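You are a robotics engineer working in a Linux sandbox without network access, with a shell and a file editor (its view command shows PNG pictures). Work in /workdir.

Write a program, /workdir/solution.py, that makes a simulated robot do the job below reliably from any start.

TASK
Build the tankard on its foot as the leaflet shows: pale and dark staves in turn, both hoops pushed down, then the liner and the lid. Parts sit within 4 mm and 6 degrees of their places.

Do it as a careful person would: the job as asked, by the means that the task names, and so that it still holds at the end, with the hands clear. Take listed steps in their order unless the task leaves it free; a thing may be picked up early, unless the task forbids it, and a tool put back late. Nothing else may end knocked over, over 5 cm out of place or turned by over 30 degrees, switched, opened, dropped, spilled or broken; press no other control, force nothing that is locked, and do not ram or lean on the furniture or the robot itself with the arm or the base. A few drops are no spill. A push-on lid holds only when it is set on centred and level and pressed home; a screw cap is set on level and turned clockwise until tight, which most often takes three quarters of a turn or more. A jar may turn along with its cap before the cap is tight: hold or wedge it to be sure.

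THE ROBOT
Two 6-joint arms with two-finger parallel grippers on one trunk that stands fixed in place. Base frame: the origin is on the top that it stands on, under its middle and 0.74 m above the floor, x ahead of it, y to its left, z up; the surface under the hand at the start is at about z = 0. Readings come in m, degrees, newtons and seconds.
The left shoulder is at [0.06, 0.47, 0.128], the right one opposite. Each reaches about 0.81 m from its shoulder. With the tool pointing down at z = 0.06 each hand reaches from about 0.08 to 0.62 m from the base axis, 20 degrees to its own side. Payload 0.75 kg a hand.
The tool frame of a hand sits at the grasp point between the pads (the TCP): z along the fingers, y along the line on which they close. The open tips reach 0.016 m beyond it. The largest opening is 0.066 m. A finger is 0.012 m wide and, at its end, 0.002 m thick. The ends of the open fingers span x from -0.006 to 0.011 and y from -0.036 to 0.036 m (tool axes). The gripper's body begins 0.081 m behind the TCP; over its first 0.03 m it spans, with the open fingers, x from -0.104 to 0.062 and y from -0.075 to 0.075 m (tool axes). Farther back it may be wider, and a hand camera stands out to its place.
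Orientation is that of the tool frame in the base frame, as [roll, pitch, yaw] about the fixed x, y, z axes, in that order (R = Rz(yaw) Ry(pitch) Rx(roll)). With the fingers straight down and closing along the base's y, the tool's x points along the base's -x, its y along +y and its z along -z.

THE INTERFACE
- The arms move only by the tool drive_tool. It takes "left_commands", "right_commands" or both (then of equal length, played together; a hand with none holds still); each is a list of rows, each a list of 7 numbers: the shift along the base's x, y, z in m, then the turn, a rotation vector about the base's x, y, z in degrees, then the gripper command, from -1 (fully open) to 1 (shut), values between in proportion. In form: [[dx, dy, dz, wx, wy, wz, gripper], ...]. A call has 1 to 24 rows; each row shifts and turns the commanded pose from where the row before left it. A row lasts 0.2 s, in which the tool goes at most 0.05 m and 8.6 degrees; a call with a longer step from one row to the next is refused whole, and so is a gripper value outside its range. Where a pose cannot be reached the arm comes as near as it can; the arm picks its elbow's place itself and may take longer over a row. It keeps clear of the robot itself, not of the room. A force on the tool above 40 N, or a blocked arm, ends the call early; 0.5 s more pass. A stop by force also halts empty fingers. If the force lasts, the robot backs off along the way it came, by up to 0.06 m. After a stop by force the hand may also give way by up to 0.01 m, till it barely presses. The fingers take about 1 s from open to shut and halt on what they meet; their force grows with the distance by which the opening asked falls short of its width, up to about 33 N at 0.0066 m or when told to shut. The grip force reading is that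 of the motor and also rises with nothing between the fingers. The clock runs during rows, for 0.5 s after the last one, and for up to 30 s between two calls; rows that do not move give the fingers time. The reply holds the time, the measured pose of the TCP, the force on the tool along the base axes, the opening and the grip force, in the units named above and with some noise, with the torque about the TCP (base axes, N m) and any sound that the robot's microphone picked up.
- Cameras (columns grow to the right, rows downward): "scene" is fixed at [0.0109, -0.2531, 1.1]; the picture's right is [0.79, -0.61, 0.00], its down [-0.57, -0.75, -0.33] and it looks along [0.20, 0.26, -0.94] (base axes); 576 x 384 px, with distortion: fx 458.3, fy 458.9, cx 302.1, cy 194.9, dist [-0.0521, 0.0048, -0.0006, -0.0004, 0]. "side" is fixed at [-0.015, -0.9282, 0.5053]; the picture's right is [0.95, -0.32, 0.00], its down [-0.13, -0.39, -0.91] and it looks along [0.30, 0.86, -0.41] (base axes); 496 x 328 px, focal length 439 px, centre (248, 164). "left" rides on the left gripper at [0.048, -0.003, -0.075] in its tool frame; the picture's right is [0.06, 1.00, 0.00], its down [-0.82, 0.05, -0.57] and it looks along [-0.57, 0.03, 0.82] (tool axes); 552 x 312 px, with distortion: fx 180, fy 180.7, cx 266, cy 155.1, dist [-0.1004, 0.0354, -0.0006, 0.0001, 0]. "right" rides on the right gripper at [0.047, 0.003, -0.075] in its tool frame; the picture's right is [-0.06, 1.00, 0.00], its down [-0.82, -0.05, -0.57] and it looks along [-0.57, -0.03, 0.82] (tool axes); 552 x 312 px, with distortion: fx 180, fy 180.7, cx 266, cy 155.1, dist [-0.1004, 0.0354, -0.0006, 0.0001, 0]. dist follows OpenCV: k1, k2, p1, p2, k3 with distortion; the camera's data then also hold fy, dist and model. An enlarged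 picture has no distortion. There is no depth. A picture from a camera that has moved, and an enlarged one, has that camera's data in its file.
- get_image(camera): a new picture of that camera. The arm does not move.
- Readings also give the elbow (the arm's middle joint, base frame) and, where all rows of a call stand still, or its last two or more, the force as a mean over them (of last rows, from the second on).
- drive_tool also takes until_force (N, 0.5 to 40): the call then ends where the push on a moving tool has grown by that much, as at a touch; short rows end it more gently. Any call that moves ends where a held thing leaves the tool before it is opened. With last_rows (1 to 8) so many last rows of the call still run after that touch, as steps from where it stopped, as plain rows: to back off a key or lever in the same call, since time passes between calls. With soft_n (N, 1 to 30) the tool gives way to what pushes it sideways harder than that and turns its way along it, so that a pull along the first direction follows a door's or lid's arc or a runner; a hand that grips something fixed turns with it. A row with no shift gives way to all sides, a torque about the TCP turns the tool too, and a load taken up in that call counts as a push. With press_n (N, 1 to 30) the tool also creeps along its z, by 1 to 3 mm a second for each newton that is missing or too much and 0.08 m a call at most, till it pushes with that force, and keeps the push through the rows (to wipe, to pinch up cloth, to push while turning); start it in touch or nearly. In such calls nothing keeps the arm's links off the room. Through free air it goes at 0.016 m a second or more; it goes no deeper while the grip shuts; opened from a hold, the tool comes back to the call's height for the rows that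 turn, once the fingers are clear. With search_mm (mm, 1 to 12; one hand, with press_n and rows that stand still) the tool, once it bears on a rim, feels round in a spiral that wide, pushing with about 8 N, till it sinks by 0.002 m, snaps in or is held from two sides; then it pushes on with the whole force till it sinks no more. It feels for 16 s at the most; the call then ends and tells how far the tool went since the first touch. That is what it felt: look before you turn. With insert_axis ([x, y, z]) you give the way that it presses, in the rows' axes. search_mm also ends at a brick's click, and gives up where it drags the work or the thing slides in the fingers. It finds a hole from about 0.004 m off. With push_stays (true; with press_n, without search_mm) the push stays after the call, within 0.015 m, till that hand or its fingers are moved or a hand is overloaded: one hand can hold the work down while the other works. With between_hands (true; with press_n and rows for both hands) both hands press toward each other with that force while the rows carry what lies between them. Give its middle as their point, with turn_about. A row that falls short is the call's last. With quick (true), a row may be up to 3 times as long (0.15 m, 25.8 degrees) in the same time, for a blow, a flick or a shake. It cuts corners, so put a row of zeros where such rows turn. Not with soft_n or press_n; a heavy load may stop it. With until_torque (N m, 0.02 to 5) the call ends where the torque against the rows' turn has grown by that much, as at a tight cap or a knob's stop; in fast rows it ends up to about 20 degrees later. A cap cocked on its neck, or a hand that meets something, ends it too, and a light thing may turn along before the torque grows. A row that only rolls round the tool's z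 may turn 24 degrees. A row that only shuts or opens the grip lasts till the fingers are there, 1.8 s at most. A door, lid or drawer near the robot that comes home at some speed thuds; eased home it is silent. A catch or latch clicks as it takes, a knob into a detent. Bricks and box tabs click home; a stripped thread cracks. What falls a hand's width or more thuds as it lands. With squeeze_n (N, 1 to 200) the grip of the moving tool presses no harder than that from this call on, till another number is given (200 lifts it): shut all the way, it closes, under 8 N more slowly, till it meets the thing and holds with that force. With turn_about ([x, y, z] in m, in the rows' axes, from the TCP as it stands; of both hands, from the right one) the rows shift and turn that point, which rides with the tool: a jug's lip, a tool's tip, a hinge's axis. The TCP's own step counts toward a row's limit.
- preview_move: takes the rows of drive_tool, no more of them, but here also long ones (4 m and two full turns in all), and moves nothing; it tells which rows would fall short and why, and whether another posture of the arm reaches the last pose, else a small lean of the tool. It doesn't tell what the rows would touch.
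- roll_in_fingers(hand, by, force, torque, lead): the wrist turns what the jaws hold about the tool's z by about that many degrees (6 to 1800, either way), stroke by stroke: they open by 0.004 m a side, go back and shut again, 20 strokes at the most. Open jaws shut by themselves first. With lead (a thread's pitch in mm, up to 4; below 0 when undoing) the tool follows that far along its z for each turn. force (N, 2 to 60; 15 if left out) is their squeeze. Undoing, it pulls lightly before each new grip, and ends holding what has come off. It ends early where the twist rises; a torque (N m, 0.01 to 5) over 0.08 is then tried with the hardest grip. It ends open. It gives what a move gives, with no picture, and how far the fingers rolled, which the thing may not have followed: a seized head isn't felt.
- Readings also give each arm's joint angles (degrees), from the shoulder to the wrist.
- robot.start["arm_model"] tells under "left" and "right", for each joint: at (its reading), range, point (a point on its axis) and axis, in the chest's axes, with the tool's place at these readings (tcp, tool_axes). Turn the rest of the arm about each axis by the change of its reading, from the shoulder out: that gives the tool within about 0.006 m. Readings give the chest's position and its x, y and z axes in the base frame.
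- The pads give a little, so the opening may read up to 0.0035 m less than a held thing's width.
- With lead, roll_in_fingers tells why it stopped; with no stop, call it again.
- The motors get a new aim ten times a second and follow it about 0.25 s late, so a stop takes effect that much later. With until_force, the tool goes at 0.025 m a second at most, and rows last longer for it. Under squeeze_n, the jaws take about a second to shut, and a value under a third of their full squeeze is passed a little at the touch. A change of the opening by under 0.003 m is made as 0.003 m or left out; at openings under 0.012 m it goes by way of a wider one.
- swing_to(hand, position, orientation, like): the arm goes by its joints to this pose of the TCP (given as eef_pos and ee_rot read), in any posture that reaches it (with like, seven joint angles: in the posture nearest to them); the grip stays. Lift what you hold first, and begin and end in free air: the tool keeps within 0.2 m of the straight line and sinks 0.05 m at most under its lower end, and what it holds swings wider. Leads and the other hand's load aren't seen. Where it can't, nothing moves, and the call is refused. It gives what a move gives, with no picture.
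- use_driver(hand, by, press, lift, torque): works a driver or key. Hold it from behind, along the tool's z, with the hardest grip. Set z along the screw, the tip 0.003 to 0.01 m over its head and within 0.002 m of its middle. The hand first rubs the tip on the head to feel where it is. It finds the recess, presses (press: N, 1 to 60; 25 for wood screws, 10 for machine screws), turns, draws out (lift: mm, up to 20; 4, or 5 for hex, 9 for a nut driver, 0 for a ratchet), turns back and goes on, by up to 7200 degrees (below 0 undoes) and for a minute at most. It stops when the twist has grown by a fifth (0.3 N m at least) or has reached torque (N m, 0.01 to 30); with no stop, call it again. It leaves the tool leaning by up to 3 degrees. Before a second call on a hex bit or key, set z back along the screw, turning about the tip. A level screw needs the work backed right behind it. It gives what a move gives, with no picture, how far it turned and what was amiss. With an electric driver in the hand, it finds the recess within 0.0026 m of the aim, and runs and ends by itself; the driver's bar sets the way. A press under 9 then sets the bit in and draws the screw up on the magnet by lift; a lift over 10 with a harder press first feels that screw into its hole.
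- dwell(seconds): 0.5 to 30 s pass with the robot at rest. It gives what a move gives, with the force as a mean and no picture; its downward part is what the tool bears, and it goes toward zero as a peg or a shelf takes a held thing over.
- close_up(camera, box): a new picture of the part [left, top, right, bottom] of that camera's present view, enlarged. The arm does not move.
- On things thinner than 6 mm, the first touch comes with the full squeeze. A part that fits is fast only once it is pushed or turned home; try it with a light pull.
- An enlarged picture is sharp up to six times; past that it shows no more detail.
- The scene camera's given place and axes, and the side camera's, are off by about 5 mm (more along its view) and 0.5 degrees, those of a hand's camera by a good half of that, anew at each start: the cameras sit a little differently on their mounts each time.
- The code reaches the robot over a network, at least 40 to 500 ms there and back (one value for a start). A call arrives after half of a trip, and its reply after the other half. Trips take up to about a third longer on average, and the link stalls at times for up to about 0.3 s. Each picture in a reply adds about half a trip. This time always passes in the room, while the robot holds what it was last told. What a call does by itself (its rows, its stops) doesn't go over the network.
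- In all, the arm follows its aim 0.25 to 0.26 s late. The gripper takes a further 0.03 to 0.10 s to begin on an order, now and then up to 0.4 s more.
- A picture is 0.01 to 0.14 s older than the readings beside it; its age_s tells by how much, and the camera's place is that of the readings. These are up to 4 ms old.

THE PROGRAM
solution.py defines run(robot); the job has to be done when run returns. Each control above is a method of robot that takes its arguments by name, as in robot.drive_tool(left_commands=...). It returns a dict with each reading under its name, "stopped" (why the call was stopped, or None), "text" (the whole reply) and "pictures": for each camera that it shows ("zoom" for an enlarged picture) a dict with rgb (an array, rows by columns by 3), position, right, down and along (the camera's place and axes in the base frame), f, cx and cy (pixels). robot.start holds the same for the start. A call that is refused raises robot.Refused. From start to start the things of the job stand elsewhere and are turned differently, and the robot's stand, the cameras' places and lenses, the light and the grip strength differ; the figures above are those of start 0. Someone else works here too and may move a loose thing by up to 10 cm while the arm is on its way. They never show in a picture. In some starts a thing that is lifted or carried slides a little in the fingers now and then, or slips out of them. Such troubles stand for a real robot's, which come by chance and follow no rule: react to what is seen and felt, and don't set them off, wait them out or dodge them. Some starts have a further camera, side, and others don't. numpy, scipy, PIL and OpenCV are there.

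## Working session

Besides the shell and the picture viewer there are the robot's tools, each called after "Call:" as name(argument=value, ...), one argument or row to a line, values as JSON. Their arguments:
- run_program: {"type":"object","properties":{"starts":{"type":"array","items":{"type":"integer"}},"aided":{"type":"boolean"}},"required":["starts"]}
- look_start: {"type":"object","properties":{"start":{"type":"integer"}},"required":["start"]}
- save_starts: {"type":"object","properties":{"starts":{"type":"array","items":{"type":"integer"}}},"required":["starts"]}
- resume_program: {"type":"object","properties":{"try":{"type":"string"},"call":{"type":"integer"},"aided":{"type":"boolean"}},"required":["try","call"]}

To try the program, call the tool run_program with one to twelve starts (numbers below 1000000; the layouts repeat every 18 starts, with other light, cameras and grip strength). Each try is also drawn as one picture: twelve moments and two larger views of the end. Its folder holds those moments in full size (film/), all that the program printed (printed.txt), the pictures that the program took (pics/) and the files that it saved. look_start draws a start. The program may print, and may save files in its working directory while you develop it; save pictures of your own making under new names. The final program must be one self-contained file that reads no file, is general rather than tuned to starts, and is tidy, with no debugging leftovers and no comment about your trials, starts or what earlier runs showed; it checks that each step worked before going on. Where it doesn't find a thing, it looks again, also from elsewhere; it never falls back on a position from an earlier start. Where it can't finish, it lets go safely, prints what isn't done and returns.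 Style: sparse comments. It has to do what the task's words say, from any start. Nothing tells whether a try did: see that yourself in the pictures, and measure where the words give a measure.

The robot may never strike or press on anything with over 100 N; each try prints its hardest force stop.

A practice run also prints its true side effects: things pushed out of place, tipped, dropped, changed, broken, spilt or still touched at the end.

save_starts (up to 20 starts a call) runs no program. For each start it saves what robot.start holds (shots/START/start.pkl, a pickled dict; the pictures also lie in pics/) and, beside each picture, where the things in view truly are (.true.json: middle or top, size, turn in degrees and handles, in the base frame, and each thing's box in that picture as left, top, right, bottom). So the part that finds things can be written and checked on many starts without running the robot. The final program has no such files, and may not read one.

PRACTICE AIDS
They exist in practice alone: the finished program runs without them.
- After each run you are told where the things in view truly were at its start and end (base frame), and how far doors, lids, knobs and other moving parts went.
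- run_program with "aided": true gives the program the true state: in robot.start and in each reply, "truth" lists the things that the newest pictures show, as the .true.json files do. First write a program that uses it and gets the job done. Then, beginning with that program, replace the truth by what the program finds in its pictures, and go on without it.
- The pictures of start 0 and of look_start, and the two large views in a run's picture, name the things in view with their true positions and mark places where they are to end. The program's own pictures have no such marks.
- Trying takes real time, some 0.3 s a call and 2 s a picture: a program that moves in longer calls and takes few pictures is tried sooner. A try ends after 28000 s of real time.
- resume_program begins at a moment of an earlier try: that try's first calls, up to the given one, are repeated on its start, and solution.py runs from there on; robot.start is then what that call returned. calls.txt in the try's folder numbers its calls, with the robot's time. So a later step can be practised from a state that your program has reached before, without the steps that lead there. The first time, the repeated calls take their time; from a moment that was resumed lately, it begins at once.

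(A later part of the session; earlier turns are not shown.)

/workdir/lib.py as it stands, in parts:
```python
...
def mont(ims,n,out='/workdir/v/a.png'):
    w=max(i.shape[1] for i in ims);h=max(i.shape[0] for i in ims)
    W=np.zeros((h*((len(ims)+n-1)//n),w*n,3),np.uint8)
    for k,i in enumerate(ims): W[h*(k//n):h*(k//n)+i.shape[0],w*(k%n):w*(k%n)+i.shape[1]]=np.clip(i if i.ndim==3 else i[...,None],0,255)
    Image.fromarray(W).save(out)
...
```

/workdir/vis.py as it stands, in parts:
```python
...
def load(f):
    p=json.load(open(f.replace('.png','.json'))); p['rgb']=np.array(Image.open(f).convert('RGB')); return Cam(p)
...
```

```bash
cd /workdir; cat src/b_vision.py src/c_jig.py
```

```text
# ------------------------------------------------------------------ vision

class View:
    """One picture with its lens. Points are given in the camera's frame."""

    def __init__(self, picture):
        self.rgb = np.asarray(picture["rgb"]).astype(np.float32)
        self.f = np.array([picture["f"], picture.get("fy", picture["f"])], float)
        self.c = np.array([picture["cx"], picture["cy"]], float) - 0.5
        self.dist = np.asarray(picture.get("dist", np.zeros(5)), float)
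        self.size = np.array(self.rgb.shape[1::-1])
        u, _, v = np.linalg.svd(np.array([picture[k] for k in ("right", "down", "along")]).T)
        self.told = pose(picture["position"], u @ v)

    def pixels(self, X):
        xy = X[..., :2] / np.maximum(X[..., 2:], 1e-3)
        if self.dist.any():
            xy = np.clip(xy, -3, 3)
            x, y = xy[..., 0], xy[..., 1]
            k1, k2, p1, p2 = self.dist[:4]
            r = x * x + y * y
            k = 1 + k1 * r + k2 * r * r
            xy = np.stack([x * k + 2 * p1 * x * y + p2 * (r + 2 * x * x),
                           y * k + p1 * (r + 2 * y * y) + 2 * p2 * x * y], -1)
        return xy * self.f + self.c

    def shows(self, X, border=3):
        uv = self.pixels(X)
        return (X[..., 2] > 0.02) & np.all((uv > border) & (uv < self.size - 1 - border), -1)

    def colours(self, uv, image=None):
        uv = np.clip(uv, -5, 5000).astype(np.float32)
        flat = uv.reshape(-1, uv.shape[-2], 2)
        out = cv2.remap(self.rgb if image is None else image, flat[..., 0], flat[..., 1],
                        cv2.INTER_LINEAR, borderMode=cv2.BORDER_REPLICATE)
        return out.reshape(uv.shape[:-1] + out.shape[2:])


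def greenness(rgb):
    return (rgb[..., 1] - rgb[..., 0]) / (rgb[..., 1] + rgb[..., 0] + 20)


# What changes across an edge, from its inner side to its outer side.
ANY, GREEN_INSIDE, GREEN_OUTSIDE, DARK_INSIDE, DARK_OUTSIDE = range(5)
CONTRAST = np.array([[0, 0, 0], [1, -1, 0], [-1, 1, 0], [1, 0, 0], [-1, 0, 0]], np.float32)


def line(a, b, n, kind=ANY):
    """Edge samples, as rows of point, direction and kind; the inside lies to the left."""
    a, b = np.asarray(a, float), np.asarray(b, float)
    s = (np.arange(n)[:, None] + 0.5) / n
    return np.c_[a + s * (b - a), np.tile(unit(b - a), (n, 1)), np.full(n, kind)]


def circle(r, z, n, kind=ANY):
    a = np.arange(n) * 2 * np.pi / n
    c, s = np.cos(a), np.sin(a)
    return np.c_[r * c, r * s, np.full(n, z), -s, c, np.zeros(n), np.full(n, kind)]


def placed(T, edges):
    return np.c_[apply(T, edges[:, :3]), edges[:, 3:6] @ T[:3, :3].T, edges[:, 6]]


def solid(T, corners):
    """The convex hull of some points of a thing at T, as a test of which points it hides from an eye."""
    planes = np.unique(ConvexHull(corners).equations.round(7), axis=0) @ inv(T)

    def hides(P, eye):
        rate = (P - eye) @ planes[:, :3].T
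        t = -(planes[:, :3] @ eye + planes[:, 3]) / np.where(np.abs(rate) < 1e-9, 1e-9, rate)
        return np.where(rate < 0, t, 0).max(1).clip(0) < np.where(rate < 0, 1, t).min(1).clip(None, 1)
    return hides


def unhidden(edges, eye, solids, T=np.eye(4)):
    """Those edges of a thing at T that lie behind none of the solids."""
    for hides in solids:
        edges = edges[~hides(apply(T, edges[:, :3]), apply(T, eye))]
    return edges


def find_edges(view, T, edges, reach):
    """Looks across each model edge for the nearest strong one in the picture."""
    X = apply(T, edges[:, :3])
    uv = view.pixels(X)
    along = unit(view.pixels(X + 1e-4 * edges[:, 3:6] @ T[:3, :3].T) - uv)
    across = np.c_[-along[:, 1], along[:, 0]]
    s = np.arange(-reach - 3, reach + 3.01, 0.5)
    spots = uv[:, None] + s[:, None] * across[:, None]
    strip = sum(view.colours(spots + o * along[:, None]) for o in (-1, 0, 1)) / 3
    slope = 2 * gaussian_filter1d(strip, 1.5, axis=1, order=1)
    kind = edges[:, 6].astype(int)
    power = np.where((kind == ANY)[:, None], norm(slope, axis=2) / 1.5, (slope * CONTRAST[kind][:, None]).sum(2))
    peak = np.zeros_like(power)
    peak[:, 6:-6] = power[:, 6:-6] * (power[:, 6:-6] >= np.maximum(power[:, 5:-7], power[:, 7:-5]))
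    green = greenness(strip) > 0.025
    peak *= np.where((kind == GREEN_INSIDE)[:, None], np.roll(green, 5, 1), True)
    peak *= np.where((kind == GREEN_OUTSIDE)[:, None], np.roll(green, -5, 1), True)
    k = (np.sqrt(np.maximum(peak, 0)) * np.exp(-0.5 * (s / reach) ** 2)).argmax(1).clip(1, len(s) - 2)
    i = np.arange(len(k))
    a, b, c = power[i, k - 1], power[i, k], power[i, k + 1]
    offset = s[k] + 0.25 * np.clip((a - c) / np.minimum(a - 2 * b + c, -1e-6), -1, 1)
    return uv + offset[:, None] * across, across, peak[i, k] > 3.0


class Fit:
    """Pose T of a thing in the camera's frame, fitted to its edges.

    model(eye) gives the edges that can be seen from eye. spread is the prior's
    covariance in the thing's own frame.
    """

    def __init__(self, views, model, T, spread, reaches, start=None):
        prior = np.linalg.inv(spread)
        x = np.zeros(6) if start is None else twist_of(inv(T) @ start)
        self.T, self.cov = T @ twist(x), np.linalg.inv(prior)
        self.count, self.share, self.info, self.x = 0, 0.0, np.zeros((6, 6)), x
        for reach in reaches:
            edges = model(inv(self.T)[:3, 3])
            found, total = [], 0
            for view in views:
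                seen = edges[view.shows(apply(self.T, edges[:, :3]))]
                if len(seen):
                    uv, across, ok = find_edges(view, self.T, seen, reach)
                    found.append((view, seen[ok, :3], uv[ok], across[ok]))
                    total += len(seen)
            if not sum(len(f[1]) for f in found):
                self.count, self.share = 0, 0.0
                return

            def misses(y):
                M = T @ twist(y)
                return np.concatenate([((v.pixels(apply(M, P)) - uv) * n).sum(1) for v, P, uv, n in found])

            for scale in np.maximum(0.35, reach * np.array([0.4, 0.25, 0.15, 0.12])):
                r = misses(x)
                J = np.stack([(misses(x + d) - r) / 1e-5 for d in np.eye(6) * 1e-5], 1)
                w = 1 / (1 + (r / scale / 2) ** 2) ** 2 / (1.5 * scale) ** 2
                self.info = J.T @ (J * w[:, None])
                x = x - np.linalg.solve(self.info + prior, J.T @ (w * r) + prior @ x)
            self.T, self.cov = T @ twist(x), np.linalg.inv(self.info + prior)
            self.count = int((np.abs(misses(x)) < 0.8).sum())
            self.share = self.count / total
        self.x = x


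def spread_of(shifts, turns, frame=np.eye(4)):
    """Covariance of a pose from deviations in m and degrees, given in a frame that is fixed to the thing."""
    A = np.kron(np.eye(2), frame[:3, :3])
    A[:3, 3:] = np.cross(frame[:3, 3], frame[:3, :3].T).T
    return A @ np.diag(np.r_[np.broadcast_to(shifts, 3), rad(np.broadcast_to(turns, 3))] ** 2) @ A.T


def twists(X):
    M = np.tile(np.eye(4), (len(X), 1, 1))
    M[:, :3, :3], M[:, :3, 3] = Rotation.from_rotvec(X[:, 3:]).as_matrix(), X[:, :3]
    return M


def contrast(views, edges, poses, gap):
    """For each pose, how strongly the pictures change across the edges."""
    total = 0
    for view in views:
        turned = poses[:, :3, :3].transpose(0, 2, 1)
        X = edges[:, :3] @ turned + poses[:, None, :3, 3]
        uv = view.pixels(X)
        across = unit(view.pixels(X + 1e-4 * edges[:, 3:6] @ turned) - uv)[..., ::-1] * [-gap, gap]
        step = view.colours(uv + across) - view.colours(uv - across)
        kind = edges[:, 6].astype(int)
        power = np.where(kind == ANY, norm(step, axis=2) / 1.5, (step * CONTRAST[kind]).sum(2))
        total = total + (np.tanh(power / 35) * view.shows(X)).mean(1)
    return total


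def roam(score, spread, rng, draws=700):
    """Ever better guesses at the step with the highest score, drawn from ever less of the spread."""
    X = np.zeros((1, 6))
    for k in range(4):
        X = X[rng.integers(len(X), size=draws)] + 0.45 ** k * rng.multivariate_normal(np.zeros(6), spread, draws)
        X = X[np.argsort(-score(twists(X), k))[:25]]
        yield k, twist(X[0])


def search(views, model, T, spread):
    """A Fit that looks all over the prior, from coarse to fine."""
    rng, prior = np.random.default_rng(0), np.linalg.inv(spread)
    edges, fits = model(inv(T)[:3, 3])[::2], [Fit(views, model, T, spread, (6, 4, 2.5, 2))]
    if len(edges) < 8:
        return fits[0]
    uv = [views[0].pixels(apply(T @ M, edges[:, :3])) for M in twists(rng.multivariate_normal(np.zeros(6), spread, 40))]
    blur = np.median(norm(uv - np.mean(uv, 0), axis=2))
    reaches = [r for r in (20, 13, 8) if r < 1.2 * blur] + [5, 3, 2]
    fits.append(Fit(views, model, T, spread, reaches))
    for _ in range(3):
        for k, step in roam(lambda steps, k: contrast(views, edges, T @ steps, max(2, 0.4 * blur * 0.55 ** k)), spread, rng):
            fits.append(Fit(views, model, T, spread, reaches[min(k, len(reaches) - 3):], T @ step))
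        best = max(fits, key=lambda f: f.count - 0.5 * f.x @ prior @ f.x)
        if not 0.2 < best.share < 0.72:
            break
    return best


def fuse(fits, spread):
    """One step from the prior pose that suits fits from several cameras, none of them trusted too far."""
    prior = np.linalg.inv(spread)
    info, pull = prior, np.zeros(6)
    for fit in fits:
        depth = np.r_[0.03 * inv(fit.T)[:3, 3], 0, 0, 0]
        soften = np.linalg.inv(9 * np.eye(6) + fit.info @ (fit.doubt + np.outer(depth, depth)))
        info, pull = info + soften @ fit.info, pull + soften @ (fit.info + prior) @ fit.x
    return twist(np.linalg.solve(info, pull))


# ----------------------------------------------------------------- the jig

PLATE_HALF, PLATE_TOP = 0.0698, 0.008
RACK_X, RACK_Y, RACK_HALF, RACK_TOP = 0.005, 0.145, (0.1448, 0.0179), 0.0197
FOOT_RADIUS, RIM_RADIUS, RIM_TOP = 0.0562, 0.0482, 0.0233
BOSS_RADIUS, BOSS_TOP = 0.0345, 0.0241
STAND, STAND_RADIUS, STAND_SHOULDER, STAND_TOP = np.array([-0.035, -0.262, 0]), 0.0493, 0.059, 0.07


def block_outline(middle, half, top, eye, pitch):
    corners = np.array([[-1, -1], [1, -1], [1, 1], [-1, 1]]) * half + middle
    out = []
    for a, b in zip(corners, np.roll(corners, -1, 0)):
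        faces_eye = (b - a)[1] * (eye[0] - a[0]) - (b - a)[0] * (eye[1] - a[1]) > 0
        z = 0.0012 if faces_eye else top
        out.append(line([*a, z], [*b, z], round(norm(b - a) / pitch), GREEN_INSIDE))
    return np.vstack(out)


def foot_edges(eye):
    rim = circle(FOOT_RADIUS, RIM_TOP, 60, GREEN_OUTSIDE)
    side = line([BOSS_RADIUS, -0.007, BOSS_TOP], [BOSS_RADIUS, 0.007, BOSS_TOP], 4, DARK_OUTSIDE)
    return np.vstack([rim[(rim[:, :2] * (eye[:2] - rim[:, :2])).sum(1) < -0.0003], circle(RIM_RADIUS, RIM_TOP, 48, DARK_INSIDE)]
                     + [placed(pose(R=rz(rad(30 * k))), side) for k in range(12)])


def jig_edges(eye):
    racks = [block_outline([RACK_X, y], RACK_HALF, RACK_TOP, eye, 0.005) for y in (RACK_Y, -RACK_Y)]
    return np.vstack([block_outline([0, 0], PLATE_HALF, PLATE_TOP, eye, 0.005), foot_edges(eye), *racks])


def jig_patches(margin):
    """Points on the jig's green tops, and points on what is not green beside them."""
    x, y = [g.ravel() for g in np.mgrid[-0.2:0.201:0.008, -0.2:0.201:0.008]]
    rack = np.maximum(np.abs(x - RACK_X) - RACK_HALF[0], np.abs(np.abs(y) - RACK_Y) - RACK_HALF[1])
    plate = np.maximum(np.maximum(np.abs(x), np.abs(y)) - PLATE_HALF, FOOT_RADIUS - np.hypot(x, y))
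    gap = np.minimum(rack, plate)
    P = np.c_[x, y, np.where(rack < plate, RACK_TOP, PLATE_TOP)]
    return P[gap < -0.001], P[(gap > 0.005) & (gap < margin)]


def jig_scores(view, poses):
    """How well the green in the picture matches the jig at each of these poses in the camera's frame."""
    green = cv2.GaussianBlur(np.clip(greenness(view.rgb) / 0.05, 0, 1), (0, 0), 1.5)
    inside, outside = jig_patches(0.02)
    P = np.vstack([inside, outside])
    weight = np.r_[np.full(len(inside), 1 / len(inside)), np.full(len(outside), -1 / len(outside))]
    out = []
    for chunk in np.array_split(np.array(poses), len(poses) // 200 + 1):
        X = P @ chunk[:, :3, :3].transpose(0, 2, 1) + chunk[:, None, :3, 3]
        out.append((view.colours(view.pixels(X), green) * view.shows(X, 0)) @ weight)
    return np.concatenate(out)


def find_jig(view):
    """The jig's x, y and heading in the base frame from a picture, and how well it matched."""
    to_camera = inv(view.told)
    best = np.array([0.33, 0.0, 0.0])
    for span, step in (((0.2, 0.2, 0.2), (0.016, 0.016, 0.1)), ((0.016, 0.016, 0.06), (0.004, 0.004, 0.02))):
        grid = best + np.array(list(itertools.product(*[np.arange(-a, a + 1e-6, d) for a, d in zip(span, step)])))
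        scores = jig_scores(view, [to_camera @ pose([x, y, 0], rz(a)) for x, y, a in grid])
        best = grid[scores.argmax()]
    return best, scores.max()


# The fingertips' outline in the tool's frame.
TIP_Z, TIP_X, OPEN = 0.016, 0.0035, 0.066
TIPS, NIB = np.array([TIP_X, 0, TIP_Z]), np.array([-0.0014, 0, TIP_Z])


def finger_edges(eye):
    near, far, w = 0.0085, -0.0014, OPEN / 2
    one = np.vstack([line([far, w, TIP_Z], [near, w, TIP_Z], 8, DARK_INSIDE),
                     line([far - 0.0037, w, -0.006], [far - 0.0003, w, 0.014], 10, DARK_INSIDE),
                     line([near, w + 0.0032, 0.015], [near, w + 0.0185, 0.002], 10, DARK_INSIDE)])
    return np.vstack([one * [1, 1, 1, -1, -1, -1, 1], one * [1, -1, 1, 1, -1, 1, 1]])


def finger_corners(width, side, length=0.097):
    s = np.array([0, length]).repeat(4)
    x, back = np.tile([-1, 1], 4), np.tile([0, 0, 1, 1], 2)
    return np.c_[TIP_X + x * (0.005 + 0.28 * s), side * (width / 2 + 0.02 * s + back * (0.002 + 0.33 * s)), TIP_Z - s]


def between(corners, pairs, n):
    return np.vstack([np.linspace(corners[a], corners[b], n) for a, b in pairs])


def hand_points(width):
    """Points on the outside of the hand, in the tool's frame."""
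    fingers = [between(finger_corners(width, s), [(k, k + 4) for k in range(4)], 7) for s in (1, -1)]
    body = [[x, y, -0.081] for x in np.linspace(-0.104, 0.062, 7) for y in np.linspace(-0.075, 0.075, 6)]
    camera = [[x, y, z] for x, z in ((0.036, -0.066), (0.07, -0.058), (0.085, -0.08)) for y in (-0.025, 0, 0.025)]
    wrist = [polar(0.055, a, -0.2) for a in np.arange(6) * np.pi / 3]
    return np.vstack(fingers + [body, camera, wrist])
```

```bash
cd /workdir; export OMP_NUM_THREADS=1; ls runs/037_start89/pics | head -50; cat runs/037_start89/pics/$(ls runs/037_start89/pics | grep right.json | head -1) | head -c 600; python3 - <<'E'
from lib import *
fs=sorted(glob.glob('runs/037_start89/pics/*right.png'))
mont([np.array(Image.open(f).convert('RGB')) for f in fs[:8]],2)
E
```

```text
000_left.json
000_left.png
000_right.json
000_right.png
000_scene.json
000_scene.png
000_side.json
000_side.png
001_left.json
001_left.png
003_right.json
003_right.png
007_left.json
007_left.png
010_left.json
010_left.png
012_left.json
012_left.png
015_left.json
015_left.png
017_left.json
017_left.png
021_right.json
021_right.png
024_right.json
024_right.png
027_right.json
027_right.png
030_right.json
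030_right.png
033_right.json
033_right.png
035_right.json
035_right.png
038_right.json
038_right.png
041_right.json
041_right.png
044_right.json
044_right.png
047_right.json
047_right.png
048_scene.json
048_scene.png
049_left.json
049_left.png
050_right.json
050_right.png
052_scene.json
052_scene.png
{"position": [0.3061, -0.2215, 0.3106], "right": [0.0599, 0.9982, -0.0075], "down": [0.8219, -0.0451, 0.5678], "along": [0.5664, -0.0402, -0.8232], "f": 180.0, "cx": 266.0, "cy": 155.1, "fy": 180.7, "dist": [-0.1004, 0.0354, -0.0006, 0.0001, 0], "model": "radial", "age_s": 0.041}
```

View /workdir/v/a.png

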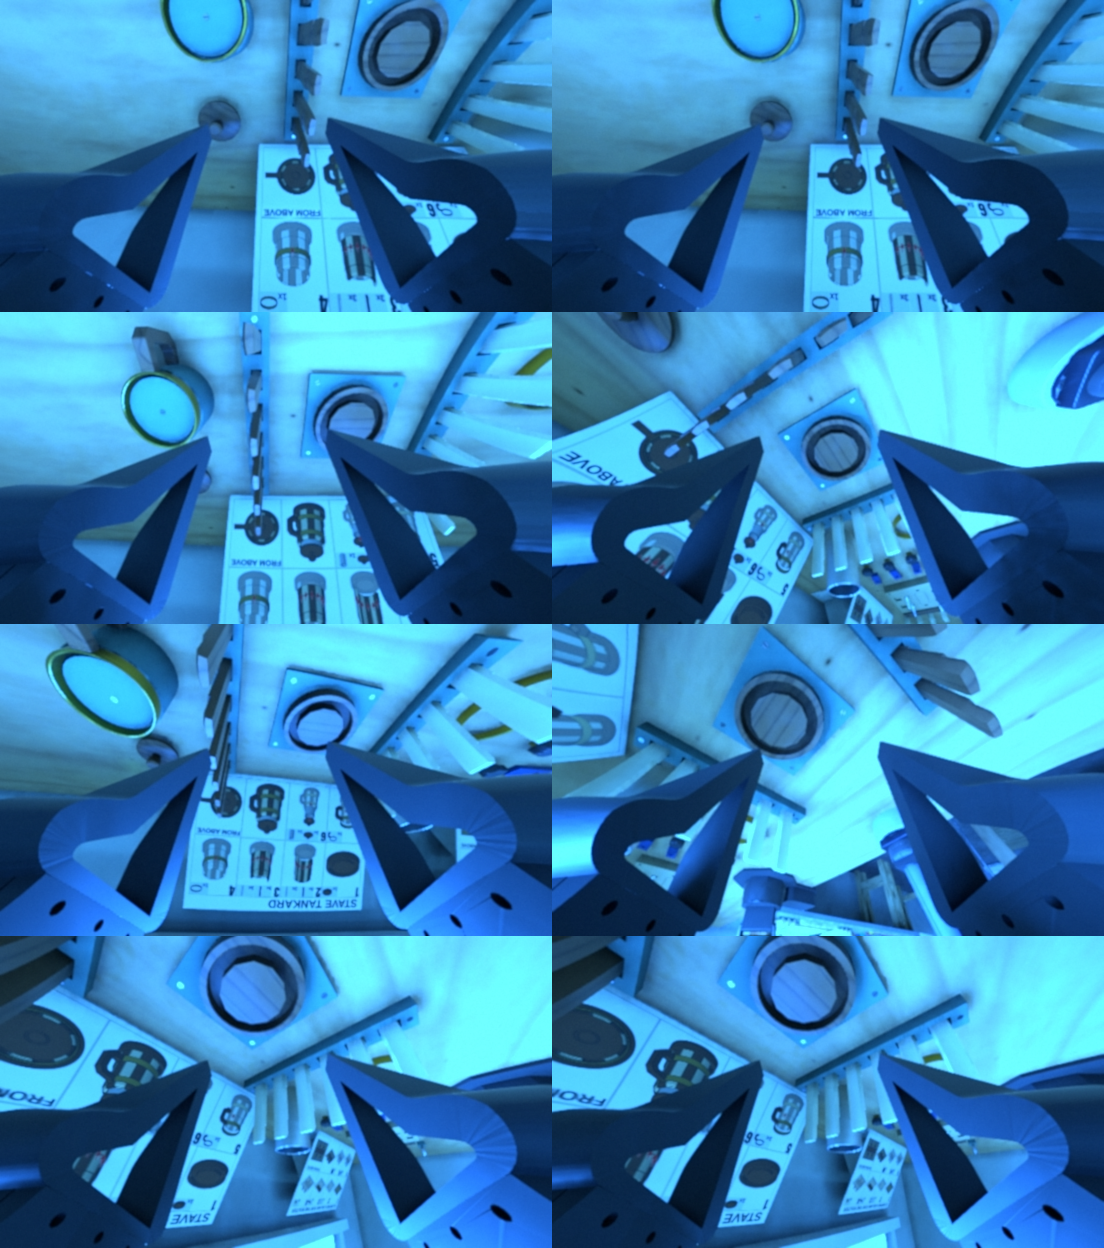

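```bash
cd /workdir; export OMP_NUM_THREADS=1; cat src/c_spot.py; cat > t40.py <<'E'
from lib import *
import re
seen={}
for d in sorted(glob.glob('runs/*_start*'))+glob.glob('shots/*'):
    n=int(re.findall(r'(\d+)$',d)[0])
    if glob.glob(d+'/pics/000_left.png') and (n not in seen): seen[n]=d
rows=[]
for n,d in sorted(seen.items()):
    for c in ('left','right','scene','side'):
        f=f'{d}/pics/000_{c}.png'
        if not glob.glob(f): continue
        im=np.array(Image.open(f).convert('RGB')).astype(float)
        top=im[:110].reshape(-1,3) if c in('left','right') else im.reshape(-1,3)
        top=top[(top.max(1)<250)&(top.max(1)>40)]
        m=np.median(top/top[:,1:2].clip(1),0)
        rows.append((n,c,m[0],m[2],np.median(im[:110,:,1]),f))
pickle.dump(rows,open('casts.pkl','wb'))
for c in ('left','right','scene','side'):
    r=np.array([(x[2],x[3],x[4]) for x in rows if x[1]==c]); print(c,len(r)); print(np.percentile(r,[0,2,10,50,90,98,100],axis=0).T)
print([(x[0],x[1],round(x[2],2),round(x[3],2)) for x in rows if x[2]<1.0])
E
python3 t40.py
```

```text
# ----------------------------------------------------- spotting loose parts

BRASS, WALNUT, STEEL, GLOSS = range(4)


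def tints(rgb):
    """How much each pixel looks like brass, dark wood, steel in the shade and steel in the light."""
    r, g, b = np.moveaxis(np.log(cv2.GaussianBlur(rgb, (0, 0), 0.6) + 12), -1, 0)
    warm = (r - g > 0.1) & (g - b > 0.1)
    yellow = 2 * g - r - b
    yellow = yellow - (np.median(yellow[warm]) if warm.any() else 0)
    steel = (0.3 - (r - b)) / 0.25 * (r < np.log(240)) * (r - g > -0.08)
    gloss = (0.14 - (g - b)) / 0.1 * (r > np.log(130)) * (r - g > -0.08)
    brass = (yellow - cv2.medianBlur(yellow, 5).clip(None, 0)) * (cv2.erode(r - g, np.ones((5, 5))) > -0.02)
    brass = cv2.dilate(brass, np.ones((2, 2)))
    walnut = (-yellow - 0.03) / 0.15 * (r - g > 0.15)
    return np.dstack([(brass - 0.05) / 0.22, walnut, steel, gloss]).clip(0, 1).astype(np.float32)


def patch(tint, inside, *beside):
    """Points that should show a tint, and groups of points beside them that should not."""
    return tint, [np.asarray(points)[:, :3] for points in (inside, *beside)]


def quarters(r, z):
    return np.split(circle(r, z, 16), 4)


def ring_patch(r):
    return patch(BRASS, np.vstack([circle(r, z, 24) for z in (0.004, 0.012)]), circle(0.015, 0.008, 8), *quarters(r + 0.022, 0.008))


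def disc_patch(tint, r, z):
    return patch(tint, np.vstack([circle(r * k, z, 12) for k in (0.45, 0.85)]), *quarters(r + 0.014, z))


def flank_patch(tint, r, length):
    """A cylinder that lies with its -x side up."""
    along, across = np.linspace(0.012, length - 0.012, 6), np.linspace(-0.6 * r, 0.6 * r, 4)
    return patch(tint, [polar(r, rad(a), z) for a in (135, 165, 195, 225) for z in along],
                 *[[(0, y, z) for z in along] for y in (-r - 0.016, r + 0.016)],
                 *[[(-r / 2, y, z) for y in across] for z in (-0.02, length + 0.02)])


def spot(view, camera, clear, free, looks):
    """The likeliest poses of a part at rest, the best first.

    Each of its looks is (poses in which it may rest, patches). clear tells which points of the camera's frame
    are not hidden, free where on the bench a part may lie.
    """
    image, cell, rim = tints(view.rgb), 0.004, 35
    x, y = np.mgrid[-0.55:0.42:cell, -0.68:0.68:cell]
    layers = {}

    def layer(k):
        if k not in layers:
            X = apply(inv(camera), np.dstack([x, y, np.full(x.shape, k * cell)]))
            shown = (view.shows(X, 0) & clear(X))[..., None].astype(np.float32)
            layers[k] = np.moveaxis(view.colours(view.pixels(X), image) * shown, -1, 0).copy()
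        return layers[k]

    def mean(points, channel):
        return sum(layer(k)[channel, rim + i:i - rim, rim + j:j - rim] for i, j, k in np.round(points / cell).astype(int)) / len(points)

    def score(T, tint, groups):
        inside, *beside = [apply(T, points) for points in groups]
        return (mean(inside, tint) - np.max([mean(points, tint) for points in beside], 0)).clip(0)

    places, out = np.dstack([x, y, 0 * x])[rim:-rim, rim:-rim], []
    for rests, patches in looks:
        scores = np.array([np.prod([score(T, *p) for p in patches], 0) for T in rests]) ** (1 / len(patches))
        best = scores.max(0) * (norm(places - STAND, axis=2) < 0.012 if rests[0][2, 3] > 0.055 else free(places))
        for _ in range(3):
            i, j = np.unravel_index(best.argmax(), best.shape)
            out.append((best[i, j], moved(rests[scores[:, i, j].argmax()], places[i, j])))
            best[max(0, i - 10):i + 10, max(0, j - 10):j + 10] = 0
    return [T for score, T in sorted(out, key=lambda found: -found[0])[:4] if score > 0.12]
left 75
[[  1.23   1.24   1.25   1.29   1.34   1.36   1.37]
 [  0.75   0.76   0.77   0.81   0.82   0.83   0.84]
 [109.   109.48 117.   139.   166.   179.6  194.  ]]
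right 75
[[  0.47   1.15   1.23   1.27   1.34   1.37   1.44]
 [  0.74   0.75   0.78   0.82   0.84   0.86   1.38]
 [103.   119.96 126.8  155.   180.6  192.52 203.  ]]
scene 75
[[  1.06   1.07   1.12   1.21   1.27   1.32   1.32]
 [  0.82   0.82   0.85   0.93   0.99   1.03   1.06]
 [ 62.    63.48  71.4   98.   132.6  146.56 164.  ]]
side 75
[[  1.05   1.07   1.08   1.12   1.16   1.2    1.22]
 [  0.89   0.89   0.9    0.94   0.96   0.98   1.01]
 [ 83.    83.48  90.   109.   151.   169.56 189.  ]]
[(89, 'right', np.float64(0.47), np.float64(1.38))]
```

Call:
save_starts(
  starts=[1000,1001,1002,1003,1004,1005,1006,1007,1008,1009,1010,1011,1012,1013,1014,1015,1016,1017,1018,1019],
)

```text
shots/1000: start.pkl, pics/000_scene.true.json, pics/000_right.true.json, pics/000_left.true.json, pics/000_side.true.json
shots/1001: start.pkl, pics/000_scene.true.json, pics/000_right.true.json, pics/000_left.true.json, pics/000_side.true.json
shots/1002: start.pkl, pics/000_scene.true.json, pics/000_right.true.json, pics/000_left.true.json, pics/000_side.true.json
shots/1003: start.pkl, pics/000_scene.true.json, pics/000_right.true.json, pics/000_left.true.json, pics/000_side.true.json
shots/1004: start.pkl, pics/000_scene.true.json, pics/000_right.true.json, pics/000_left.true.json, pics/000_side.true.json
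shots/1005: start.pkl, pics/000_scene.true.json, pics/000_right.true.json, pics/000_left.true.json, pics/000_side.true.json
shots/1006: start.pkl, pics/000_scene.true.json, pics/000_right.true.json, pics/000_left.true.json, pics/000_side.true.json
shots/1007: start.pkl, pics/000_scene.true.json, pics/000_right.true.json, pics/000_left.true.json, pics/000_side.true.json
shots/1008: start.pkl, pics/000_scene.true.json, pics/000_right.true.json, pics/000_left.true.json, pics/000_side.true.json
shots/1009: start.pkl, pics/000_scene.true.json, pics/000_right.true.json, pics/000_left.true.json, pics/000_side.true.json
shots/1010: start.pkl, pics/000_scene.true.json, pics/000_right.true.json, pics/000_left.true.json, pics/000_side.true.json
shots/1011: start.pkl, pics/000_scene.true.json, pics/000_right.true.json, pics/000_left.true.json, pics/000_side.true.json
shots/1012: start.pkl, pics/000_scene.true.json, pics/000_right.true.json, pics/000_left.true.json, pics/000_side.true.json
shots/1013: start.pkl, pics/000_scene.true.json, pics/000_right.true.json, pics/000_left.true.json, pics/000_side.true.json
shots/1014: start.pkl, pics/000_scene.true.json, pics/000_right.true.json, pics/000_left.true.json, pics/000_side.true.json
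shots/1015: start.pkl, pics/000_scene.true.json, pics/000_right.true.json, pics/000_left.true.json, pics/000_side.true.json
shots/1016: start.pkl, pics/000_scene.true.json, pics/000_right.true.json, pics/000_left.true.json, pics/000_side.true.json
shots/1017: start.pkl, pics/000_scene.true.json, pics/000_right.true.json, pics/000_left.true.json, pics/000_side.true.json
shots/1018: start.pkl, pics/000_scene.true.json, pics/000_right.true.json, pics/000_left.true.json, pics/000_side.true.json
shots/1019: start.pkl, pics/000_scene.true.json, pics/000_right.true.json, pics/000_left.true.json, pics/000_side.true.json
```

```bash
cd /workdir; ls shots | wc -l; du -sh shots runs; df -h . | tail -1
```

```text
38
122M	shots
12G	runs
/dev/vda        252G   14G   68G  17% /
```

Call:
save_starts(
  starts=[1020,1021,1022,1023,1024,1025,1026,1027,1028,1029,1030,1031,1032,1033,1034,1035,1036,1037,1038,1039],
)

```text
shots/1020: start.pkl, pics/000_scene.true.json, pics/000_right.true.json, pics/000_left.true.json, pics/000_side.true.json
shots/1021: start.pkl, pics/000_scene.true.json, pics/000_right.true.json, pics/000_left.true.json, pics/000_side.true.json
shots/1022: start.pkl, pics/000_scene.true.json, pics/000_right.true.json, pics/000_left.true.json, pics/000_side.true.json
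shots/1023: start.pkl, pics/000_scene.true.json, pics/000_right.true.json, pics/000_left.true.json, pics/000_side.true.json
shots/1024: start.pkl, pics/000_scene.true.json, pics/000_right.true.json, pics/000_left.true.json, pics/000_side.true.json
shots/1025: start.pkl, pics/000_scene.true.json, pics/000_right.true.json, pics/000_left.true.json, pics/000_side.true.json
shots/1026: start.pkl, pics/000_scene.true.json, pics/000_right.true.json, pics/000_left.true.json, pics/000_side.true.json
shots/1027: start.pkl, pics/000_scene.true.json, pics/000_right.true.json, pics/000_left.true.json, pics/000_side.true.json
shots/1028: start.pkl, pics/000_scene.true.json, pics/000_right.true.json, pics/000_left.true.json, pics/000_side.true.json
shots/1029: start.pkl, pics/000_scene.true.json, pics/000_right.true.json, pics/000_left.true.json, pics/000_side.true.json
shots/1030: start.pkl, pics/000_scene.true.json, pics/000_right.true.json, pics/000_left.true.json, pics/000_side.true.json
shots/1031: start.pkl, pics/000_scene.true.json, pics/000_right.true.json, pics/000_left.true.json, pics/000_side.true.json
shots/1032: start.pkl, pics/000_scene.true.json, pics/000_right.true.json, pics/000_left.true.json, pics/000_side.true.json
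shots/1033: start.pkl, pics/000_scene.true.json, pics/000_right.true.json, pics/000_left.true.json, pics/000_side.true.json
shots/1034: start.pkl, pics/000_scene.true.json, pics/000_right.true.json, pics/000_left.true.json, pics/000_side.true.json
shots/1035: start.pkl, pics/000_scene.true.json, pics/000_right.true.json, pics/000_left.true.json, pics/000_side.true.json
shots/1036: start.pkl, pics/000_scene.true.json, pics/000_right.true.json, pics/000_left.true.json, pics/000_side.true.json
shots/1037: start.pkl, pics/000_scene.true.json, pics/000_right.true.json, pics/000_left.true.json, pics/000_side.true.json
shots/1038: start.pkl, pics/000_scene.true.json, pics/000_right.true.json, pics/000_left.true.json, pics/000_side.true.json
shots/1039: start.pkl, pics/000_scene.true.json, pics/000_right.true.json, pics/000_left.true.json, pics/000_side.true.json
```

Call:
save_starts(
  starts=[1040,1041,1042,1043,1044,1045,1046,1047,1048,1049,1050,1051,1052,1053,1054,1055,1056,1057,1058,1059],
)

```text
shots/1040: start.pkl, pics/000_scene.true.json, pics/000_right.true.json, pics/000_left.true.json, pics/000_side.true.json
shots/1041: start.pkl, pics/000_scene.true.json, pics/000_right.true.json, pics/000_left.true.json, pics/000_side.true.json
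shots/1042: start.pkl, pics/000_scene.true.json, pics/000_right.true.json, pics/000_left.true.json, pics/000_side.true.json
shots/1043: start.pkl, pics/000_scene.true.json, pics/000_right.true.json, pics/000_left.true.json, pics/000_side.true.json
shots/1044: start.pkl, pics/000_scene.true.json, pics/000_right.true.json, pics/000_left.true.json, pics/000_side.true.json
shots/1045: start.pkl, pics/000_scene.true.json, pics/000_right.true.json, pics/000_left.true.json, pics/000_side.true.json
shots/1046: start.pkl, pics/000_scene.true.json, pics/000_right.true.json, pics/000_left.true.json, pics/000_side.true.json
shots/1047: start.pkl, pics/000_scene.true.json, pics/000_right.true.json, pics/000_left.true.json, pics/000_side.true.json
shots/1048: start.pkl, pics/000_scene.true.json, pics/000_right.true.json, pics/000_left.true.json, pics/000_side.true.json
shots/1049: start.pkl, pics/000_scene.true.json, pics/000_right.true.json, pics/000_left.true.json, pics/000_side.true.json
shots/1050: start.pkl, pics/000_scene.true.json, pics/000_right.true.json, pics/000_left.true.json, pics/000_side.true.json
shots/1051: start.pkl, pics/000_scene.true.json, pics/000_right.true.json, pics/000_left.true.json, pics/000_side.true.json
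shots/1052: start.pkl, pics/000_scene.true.json, pics/000_right.true.json, pics/000_left.true.json, pics/000_side.true.json
shots/1053: start.pkl, pics/000_scene.true.json, pics/000_right.true.json, pics/000_left.true.json, pics/000_side.true.json
shots/1054: start.pkl, pics/000_scene.true.json, pics/000_right.true.json, pics/000_left.true.json, pics/000_side.true.json
shots/1055: start.pkl, pics/000_scene.true.json, pics/000_right.true.json, pics/000_left.true.json, pics/000_side.true.json
shots/1056: start.pkl, pics/000_scene.true.json, pics/000_right.true.json, pics/000_left.true.json, pics/000_side.true.json
shots/1057: start.pkl, pics/000_scene.true.json, pics/000_right.true.json, pics/000_left.true.json, pics/000_side.true.json
shots/1058: start.pkl, pics/000_scene.true.json, pics/000_right.true.json, pics/000_left.true.json, pics/000_side.true.json
shots/1059: start.pkl, pics/000_scene.true.json, pics/000_right.true.json, pics/000_left.true.json, pics/000_side.true.json
```

Call:
save_starts(
  starts=[1060,1061,1062,1063,1064,1065,1066,1067,1068,1069,1070,1071,1072,1073,1074,1075,1076,1077,1078,1079],
)

```text
shots/1060: start.pkl, pics/000_scene.true.json, pics/000_right.true.json, pics/000_left.true.json, pics/000_side.true.json
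shots/1061: start.pkl, pics/000_scene.true.json, pics/000_right.true.json, pics/000_left.true.json, pics/000_side.true.json
shots/1062: start.pkl, pics/000_scene.true.json, pics/000_right.true.json, pics/000_left.true.json, pics/000_side.true.json
shots/1063: start.pkl, pics/000_scene.true.json, pics/000_right.true.json, pics/000_left.true.json, pics/000_side.true.json
shots/1064: start.pkl, pics/000_scene.true.json, pics/000_right.true.json, pics/000_left.true.json, pics/000_side.true.json
shots/1065: start.pkl, pics/000_scene.true.json, pics/000_right.true.json, pics/000_left.true.json, pics/000_side.true.json
shots/1066: start.pkl, pics/000_scene.true.json, pics/000_right.true.json, pics/000_left.true.json, pics/000_side.true.json
shots/1067: start.pkl, pics/000_scene.true.json, pics/000_right.true.json, pics/000_left.true.json, pics/000_side.true.json
shots/1068: start.pkl, pics/000_scene.true.json, pics/000_right.true.json, pics/000_left.true.json, pics/000_side.true.json
shots/1069: start.pkl, pics/000_scene.true.json, pics/000_right.true.json, pics/000_left.true.json, pics/000_side.true.json
shots/1070: start.pkl, pics/000_scene.true.json, pics/000_right.true.json, pics/000_left.true.json, pics/000_side.true.json
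shots/1071: start.pkl, pics/000_scene.true.json, pics/000_right.true.json, pics/000_left.true.json, pics/000_side.true.json
shots/1072: start.pkl, pics/000_scene.true.json, pics/000_right.true.json, pics/000_left.true.json, pics/000_side.true.json
shots/1073: start.pkl, pics/000_scene.true.json, pics/000_right.true.json, pics/000_left.true.json, pics/000_side.true.json
shots/1074: start.pkl, pics/000_scene.true.json, pics/000_right.true.json, pics/000_left.true.json, pics/000_side.true.json
shots/1075: start.pkl, pics/000_scene.true.json, pics/000_right.true.json, pics/000_left.true.json, pics/000_side.true.json
shots/1076: start.pkl, pics/000_scene.true.json, pics/000_right.true.json, pics/000_left.true.json, pics/000_side.true.json
shots/1077: start.pkl, pics/000_scene.true.json, pics/000_right.true.json, pics/000_left.true.json, pics/000_side.true.json
shots/1078: start.pkl, pics/000_scene.true.json, pics/000_right.true.json, pics/000_left.true.json, pics/000_side.true.json
shots/1079: start.pkl, pics/000_scene.true.json, pics/000_right.true.json, pics/000_left.true.json, pics/000_side.true.json
```

Call:
save_starts(
  starts=[1080,1081,1082,1083,1084,1085,1086,1087,1088,1089,1090,1091,1092,1093,1094,1095,1096,1097,1098,89],
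)

```text
shots/1080: start.pkl, pics/000_scene.true.json, pics/000_right.true.json, pics/000_left.true.json, pics/000_side.true.json
shots/1081: start.pkl, pics/000_scene.true.json, pics/000_right.true.json, pics/000_left.true.json, pics/000_side.true.json
shots/1082: start.pkl, pics/000_scene.true.json, pics/000_right.true.json, pics/000_left.true.json, pics/000_side.true.json
shots/1083: start.pkl, pics/000_scene.true.json, pics/000_right.true.json, pics/000_left.true.json, pics/000_side.true.json
shots/1084: start.pkl, pics/000_scene.true.json, pics/000_right.true.json, pics/000_left.true.json, pics/000_side.true.json
shots/1085: start.pkl, pics/000_scene.true.json, pics/000_right.true.json, pics/000_left.true.json, pics/000_side.true.json
shots/1086: start.pkl, pics/000_scene.true.json, pics/000_right.true.json, pics/000_left.true.json, pics/000_side.true.json
shots/1087: start.pkl, pics/000_scene.true.json, pics/000_right.true.json, pics/000_left.true.json, pics/000_side.true.json
shots/1088: start.pkl, pics/000_scene.true.json, pics/000_right.true.json, pics/000_left.true.json, pics/000_side.true.json
shots/1089: start.pkl, pics/000_scene.true.json, pics/000_right.true.json, pics/000_left.true.json, pics/000_side.true.json
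shots/1090: start.pkl, pics/000_scene.true.json, pics/000_right.true.json, pics/000_left.true.json, pics/000_side.true.json
shots/1091: start.pkl, pics/000_scene.true.json, pics/000_right.true.json, pics/000_left.true.json, pics/000_side.true.json
shots/1092: start.pkl, pics/000_scene.true.json, pics/000_right.true.json, pics/000_left.true.json, pics/000_side.true.json
shots/1093: start.pkl, pics/000_scene.true.json, pics/000_right.true.json, pics/000_left.true.json, pics/000_side.true.json
shots/1094: start.pkl, pics/000_scene.true.json, pics/000_right.true.json, pics/000_left.true.json, pics/000_side.true.json
shots/1095: start.pkl, pics/000_scene.true.json, pics/000_right.true.json, pics/000_left.true.json, pics/000_side.true.json
shots/1096: start.pkl, pics/000_scene.true.json, pics/000_right.true.json, pics/000_left.true.json, pics/000_side.true.json
shots/1097: start.pkl, pics/000_scene.true.json, pics/000_right.true.json, pics/000_left.true.json, pics/000_side.true.json
shots/1098: start.pkl, pics/000_scene.true.json, pics/000_right.true.json, pics/000_left.true.json, pics/000_side.true.json
shots/89: start.pkl, pics/000_scene.true.json, pics/000_right.true.json, pics/000_left.true.json, pics/000_side.true.json
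```

```bash
cd /workdir; export OMP_NUM_THREADS=1; python3 t40.py; python3 - <<'E'
import pickle,numpy as np
rows=pickle.load(open('/workdir/casts.pkl','rb'))
for c in ('left','right','scene','side'):
    r=[x for x in rows if x[1]==c]; a=np.array([x[2:5] for x in r]); m=np.median(a,0); s=1.5*np.median(abs(a-m),0)
    print(c,[(x[0],round(x[2],2),round(x[3],2),int(x[4])) for x,v in zip(r,a) if (abs(v-m)>3.5*s).any()])
E
```

```text
left 174
[[  1.2    1.23   1.25   1.3    1.34   1.4    1.51]
 [  0.74   0.75   0.77   0.8    0.82   0.83   0.84]
 [ 96.   109.   114.3  137.5  165.1  176.08 194.  ]]
right 174
[[  0.47   1.17   1.23   1.28   1.34   1.37   1.44]
 [  0.73   0.75   0.77   0.81   0.84   0.85   1.38]
 [103.   114.46 126.   149.   179.   190.   203.  ]]
scene 174
[[  1.06   1.07   1.13   1.19   1.26   1.29   1.32]
 [  0.82   0.83   0.85   0.93   1.     1.04   1.06]
 [ 59.    63.    70.3   97.   138.4  150.08 172.  ]]
side 174
[[  1.05   1.06   1.09   1.13   1.17   1.22   1.29]
 [  0.83   0.88   0.9    0.94   0.96   0.99   1.01]
 [ 63.    78.    87.3  105.   144.   169.62 210.  ]]
[(89, 'right', np.float64(0.47), np.float64(1.38))]
left [(1069, np.float64(1.43), np.float64(0.75), 127), (1073, np.float64(1.51), np.float64(0.75), 158), (1077, np.float64(1.45), np.float64(0.74), 142)]
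right [(35, np.float64(1.44), np.float64(0.77), 158), (89, np.float64(0.47), np.float64(1.38), 172), (1003, np.float64(1.39), np.float64(0.73), 114), (1075, np.float64(1.37), np.float64(0.73), 126)]
scene []
side [(14, np.float64(1.08), np.float64(0.97), 189), (86, np.float64(1.09), np.float64(0.96), 171), (1000, np.float64(1.29), np.float64(0.83), 86), (1037, np.float64(1.16), np.float64(0.91), 175), (1054, np.float64(1.25), np.float64(0.84), 100), (1071, np.float64(1.17), np.float64(0.93), 210)]
```

```bash
cd /workdir; export OMP_NUM_THREADS=1; cat > t41.py <<'E'
from lib import *
fs=sorted(glob.glob('runs/037_start89/pics/*right.png'))
ims=[np.array(Image.open(f).convert('RGB')).astype(np.float32) for f in fs]
BC=np.array([1.29,1,0.805])
b=ims[0][:104].reshape(-1,3); b=b[(b.max(1)<250)&(b.max(1)>40)]
g=BC/np.median(b/b[:,1:2].clip(1),0); print(g,len(b))
def fixc(im):
    out=im*g
    level=(out/BC).max(-1,keepdims=True)*BC
    return np.where(im>245,np.maximum(out,level),out).clip(0,255)
mont([(ims[k]*g).clip(0,255) if j==0 else fixc(ims[k]) for k in (0,2,3,4) for j in (0,1)],2)
E
python3 t41.py
```

```text
[2.75 1.   0.58] 34450
```

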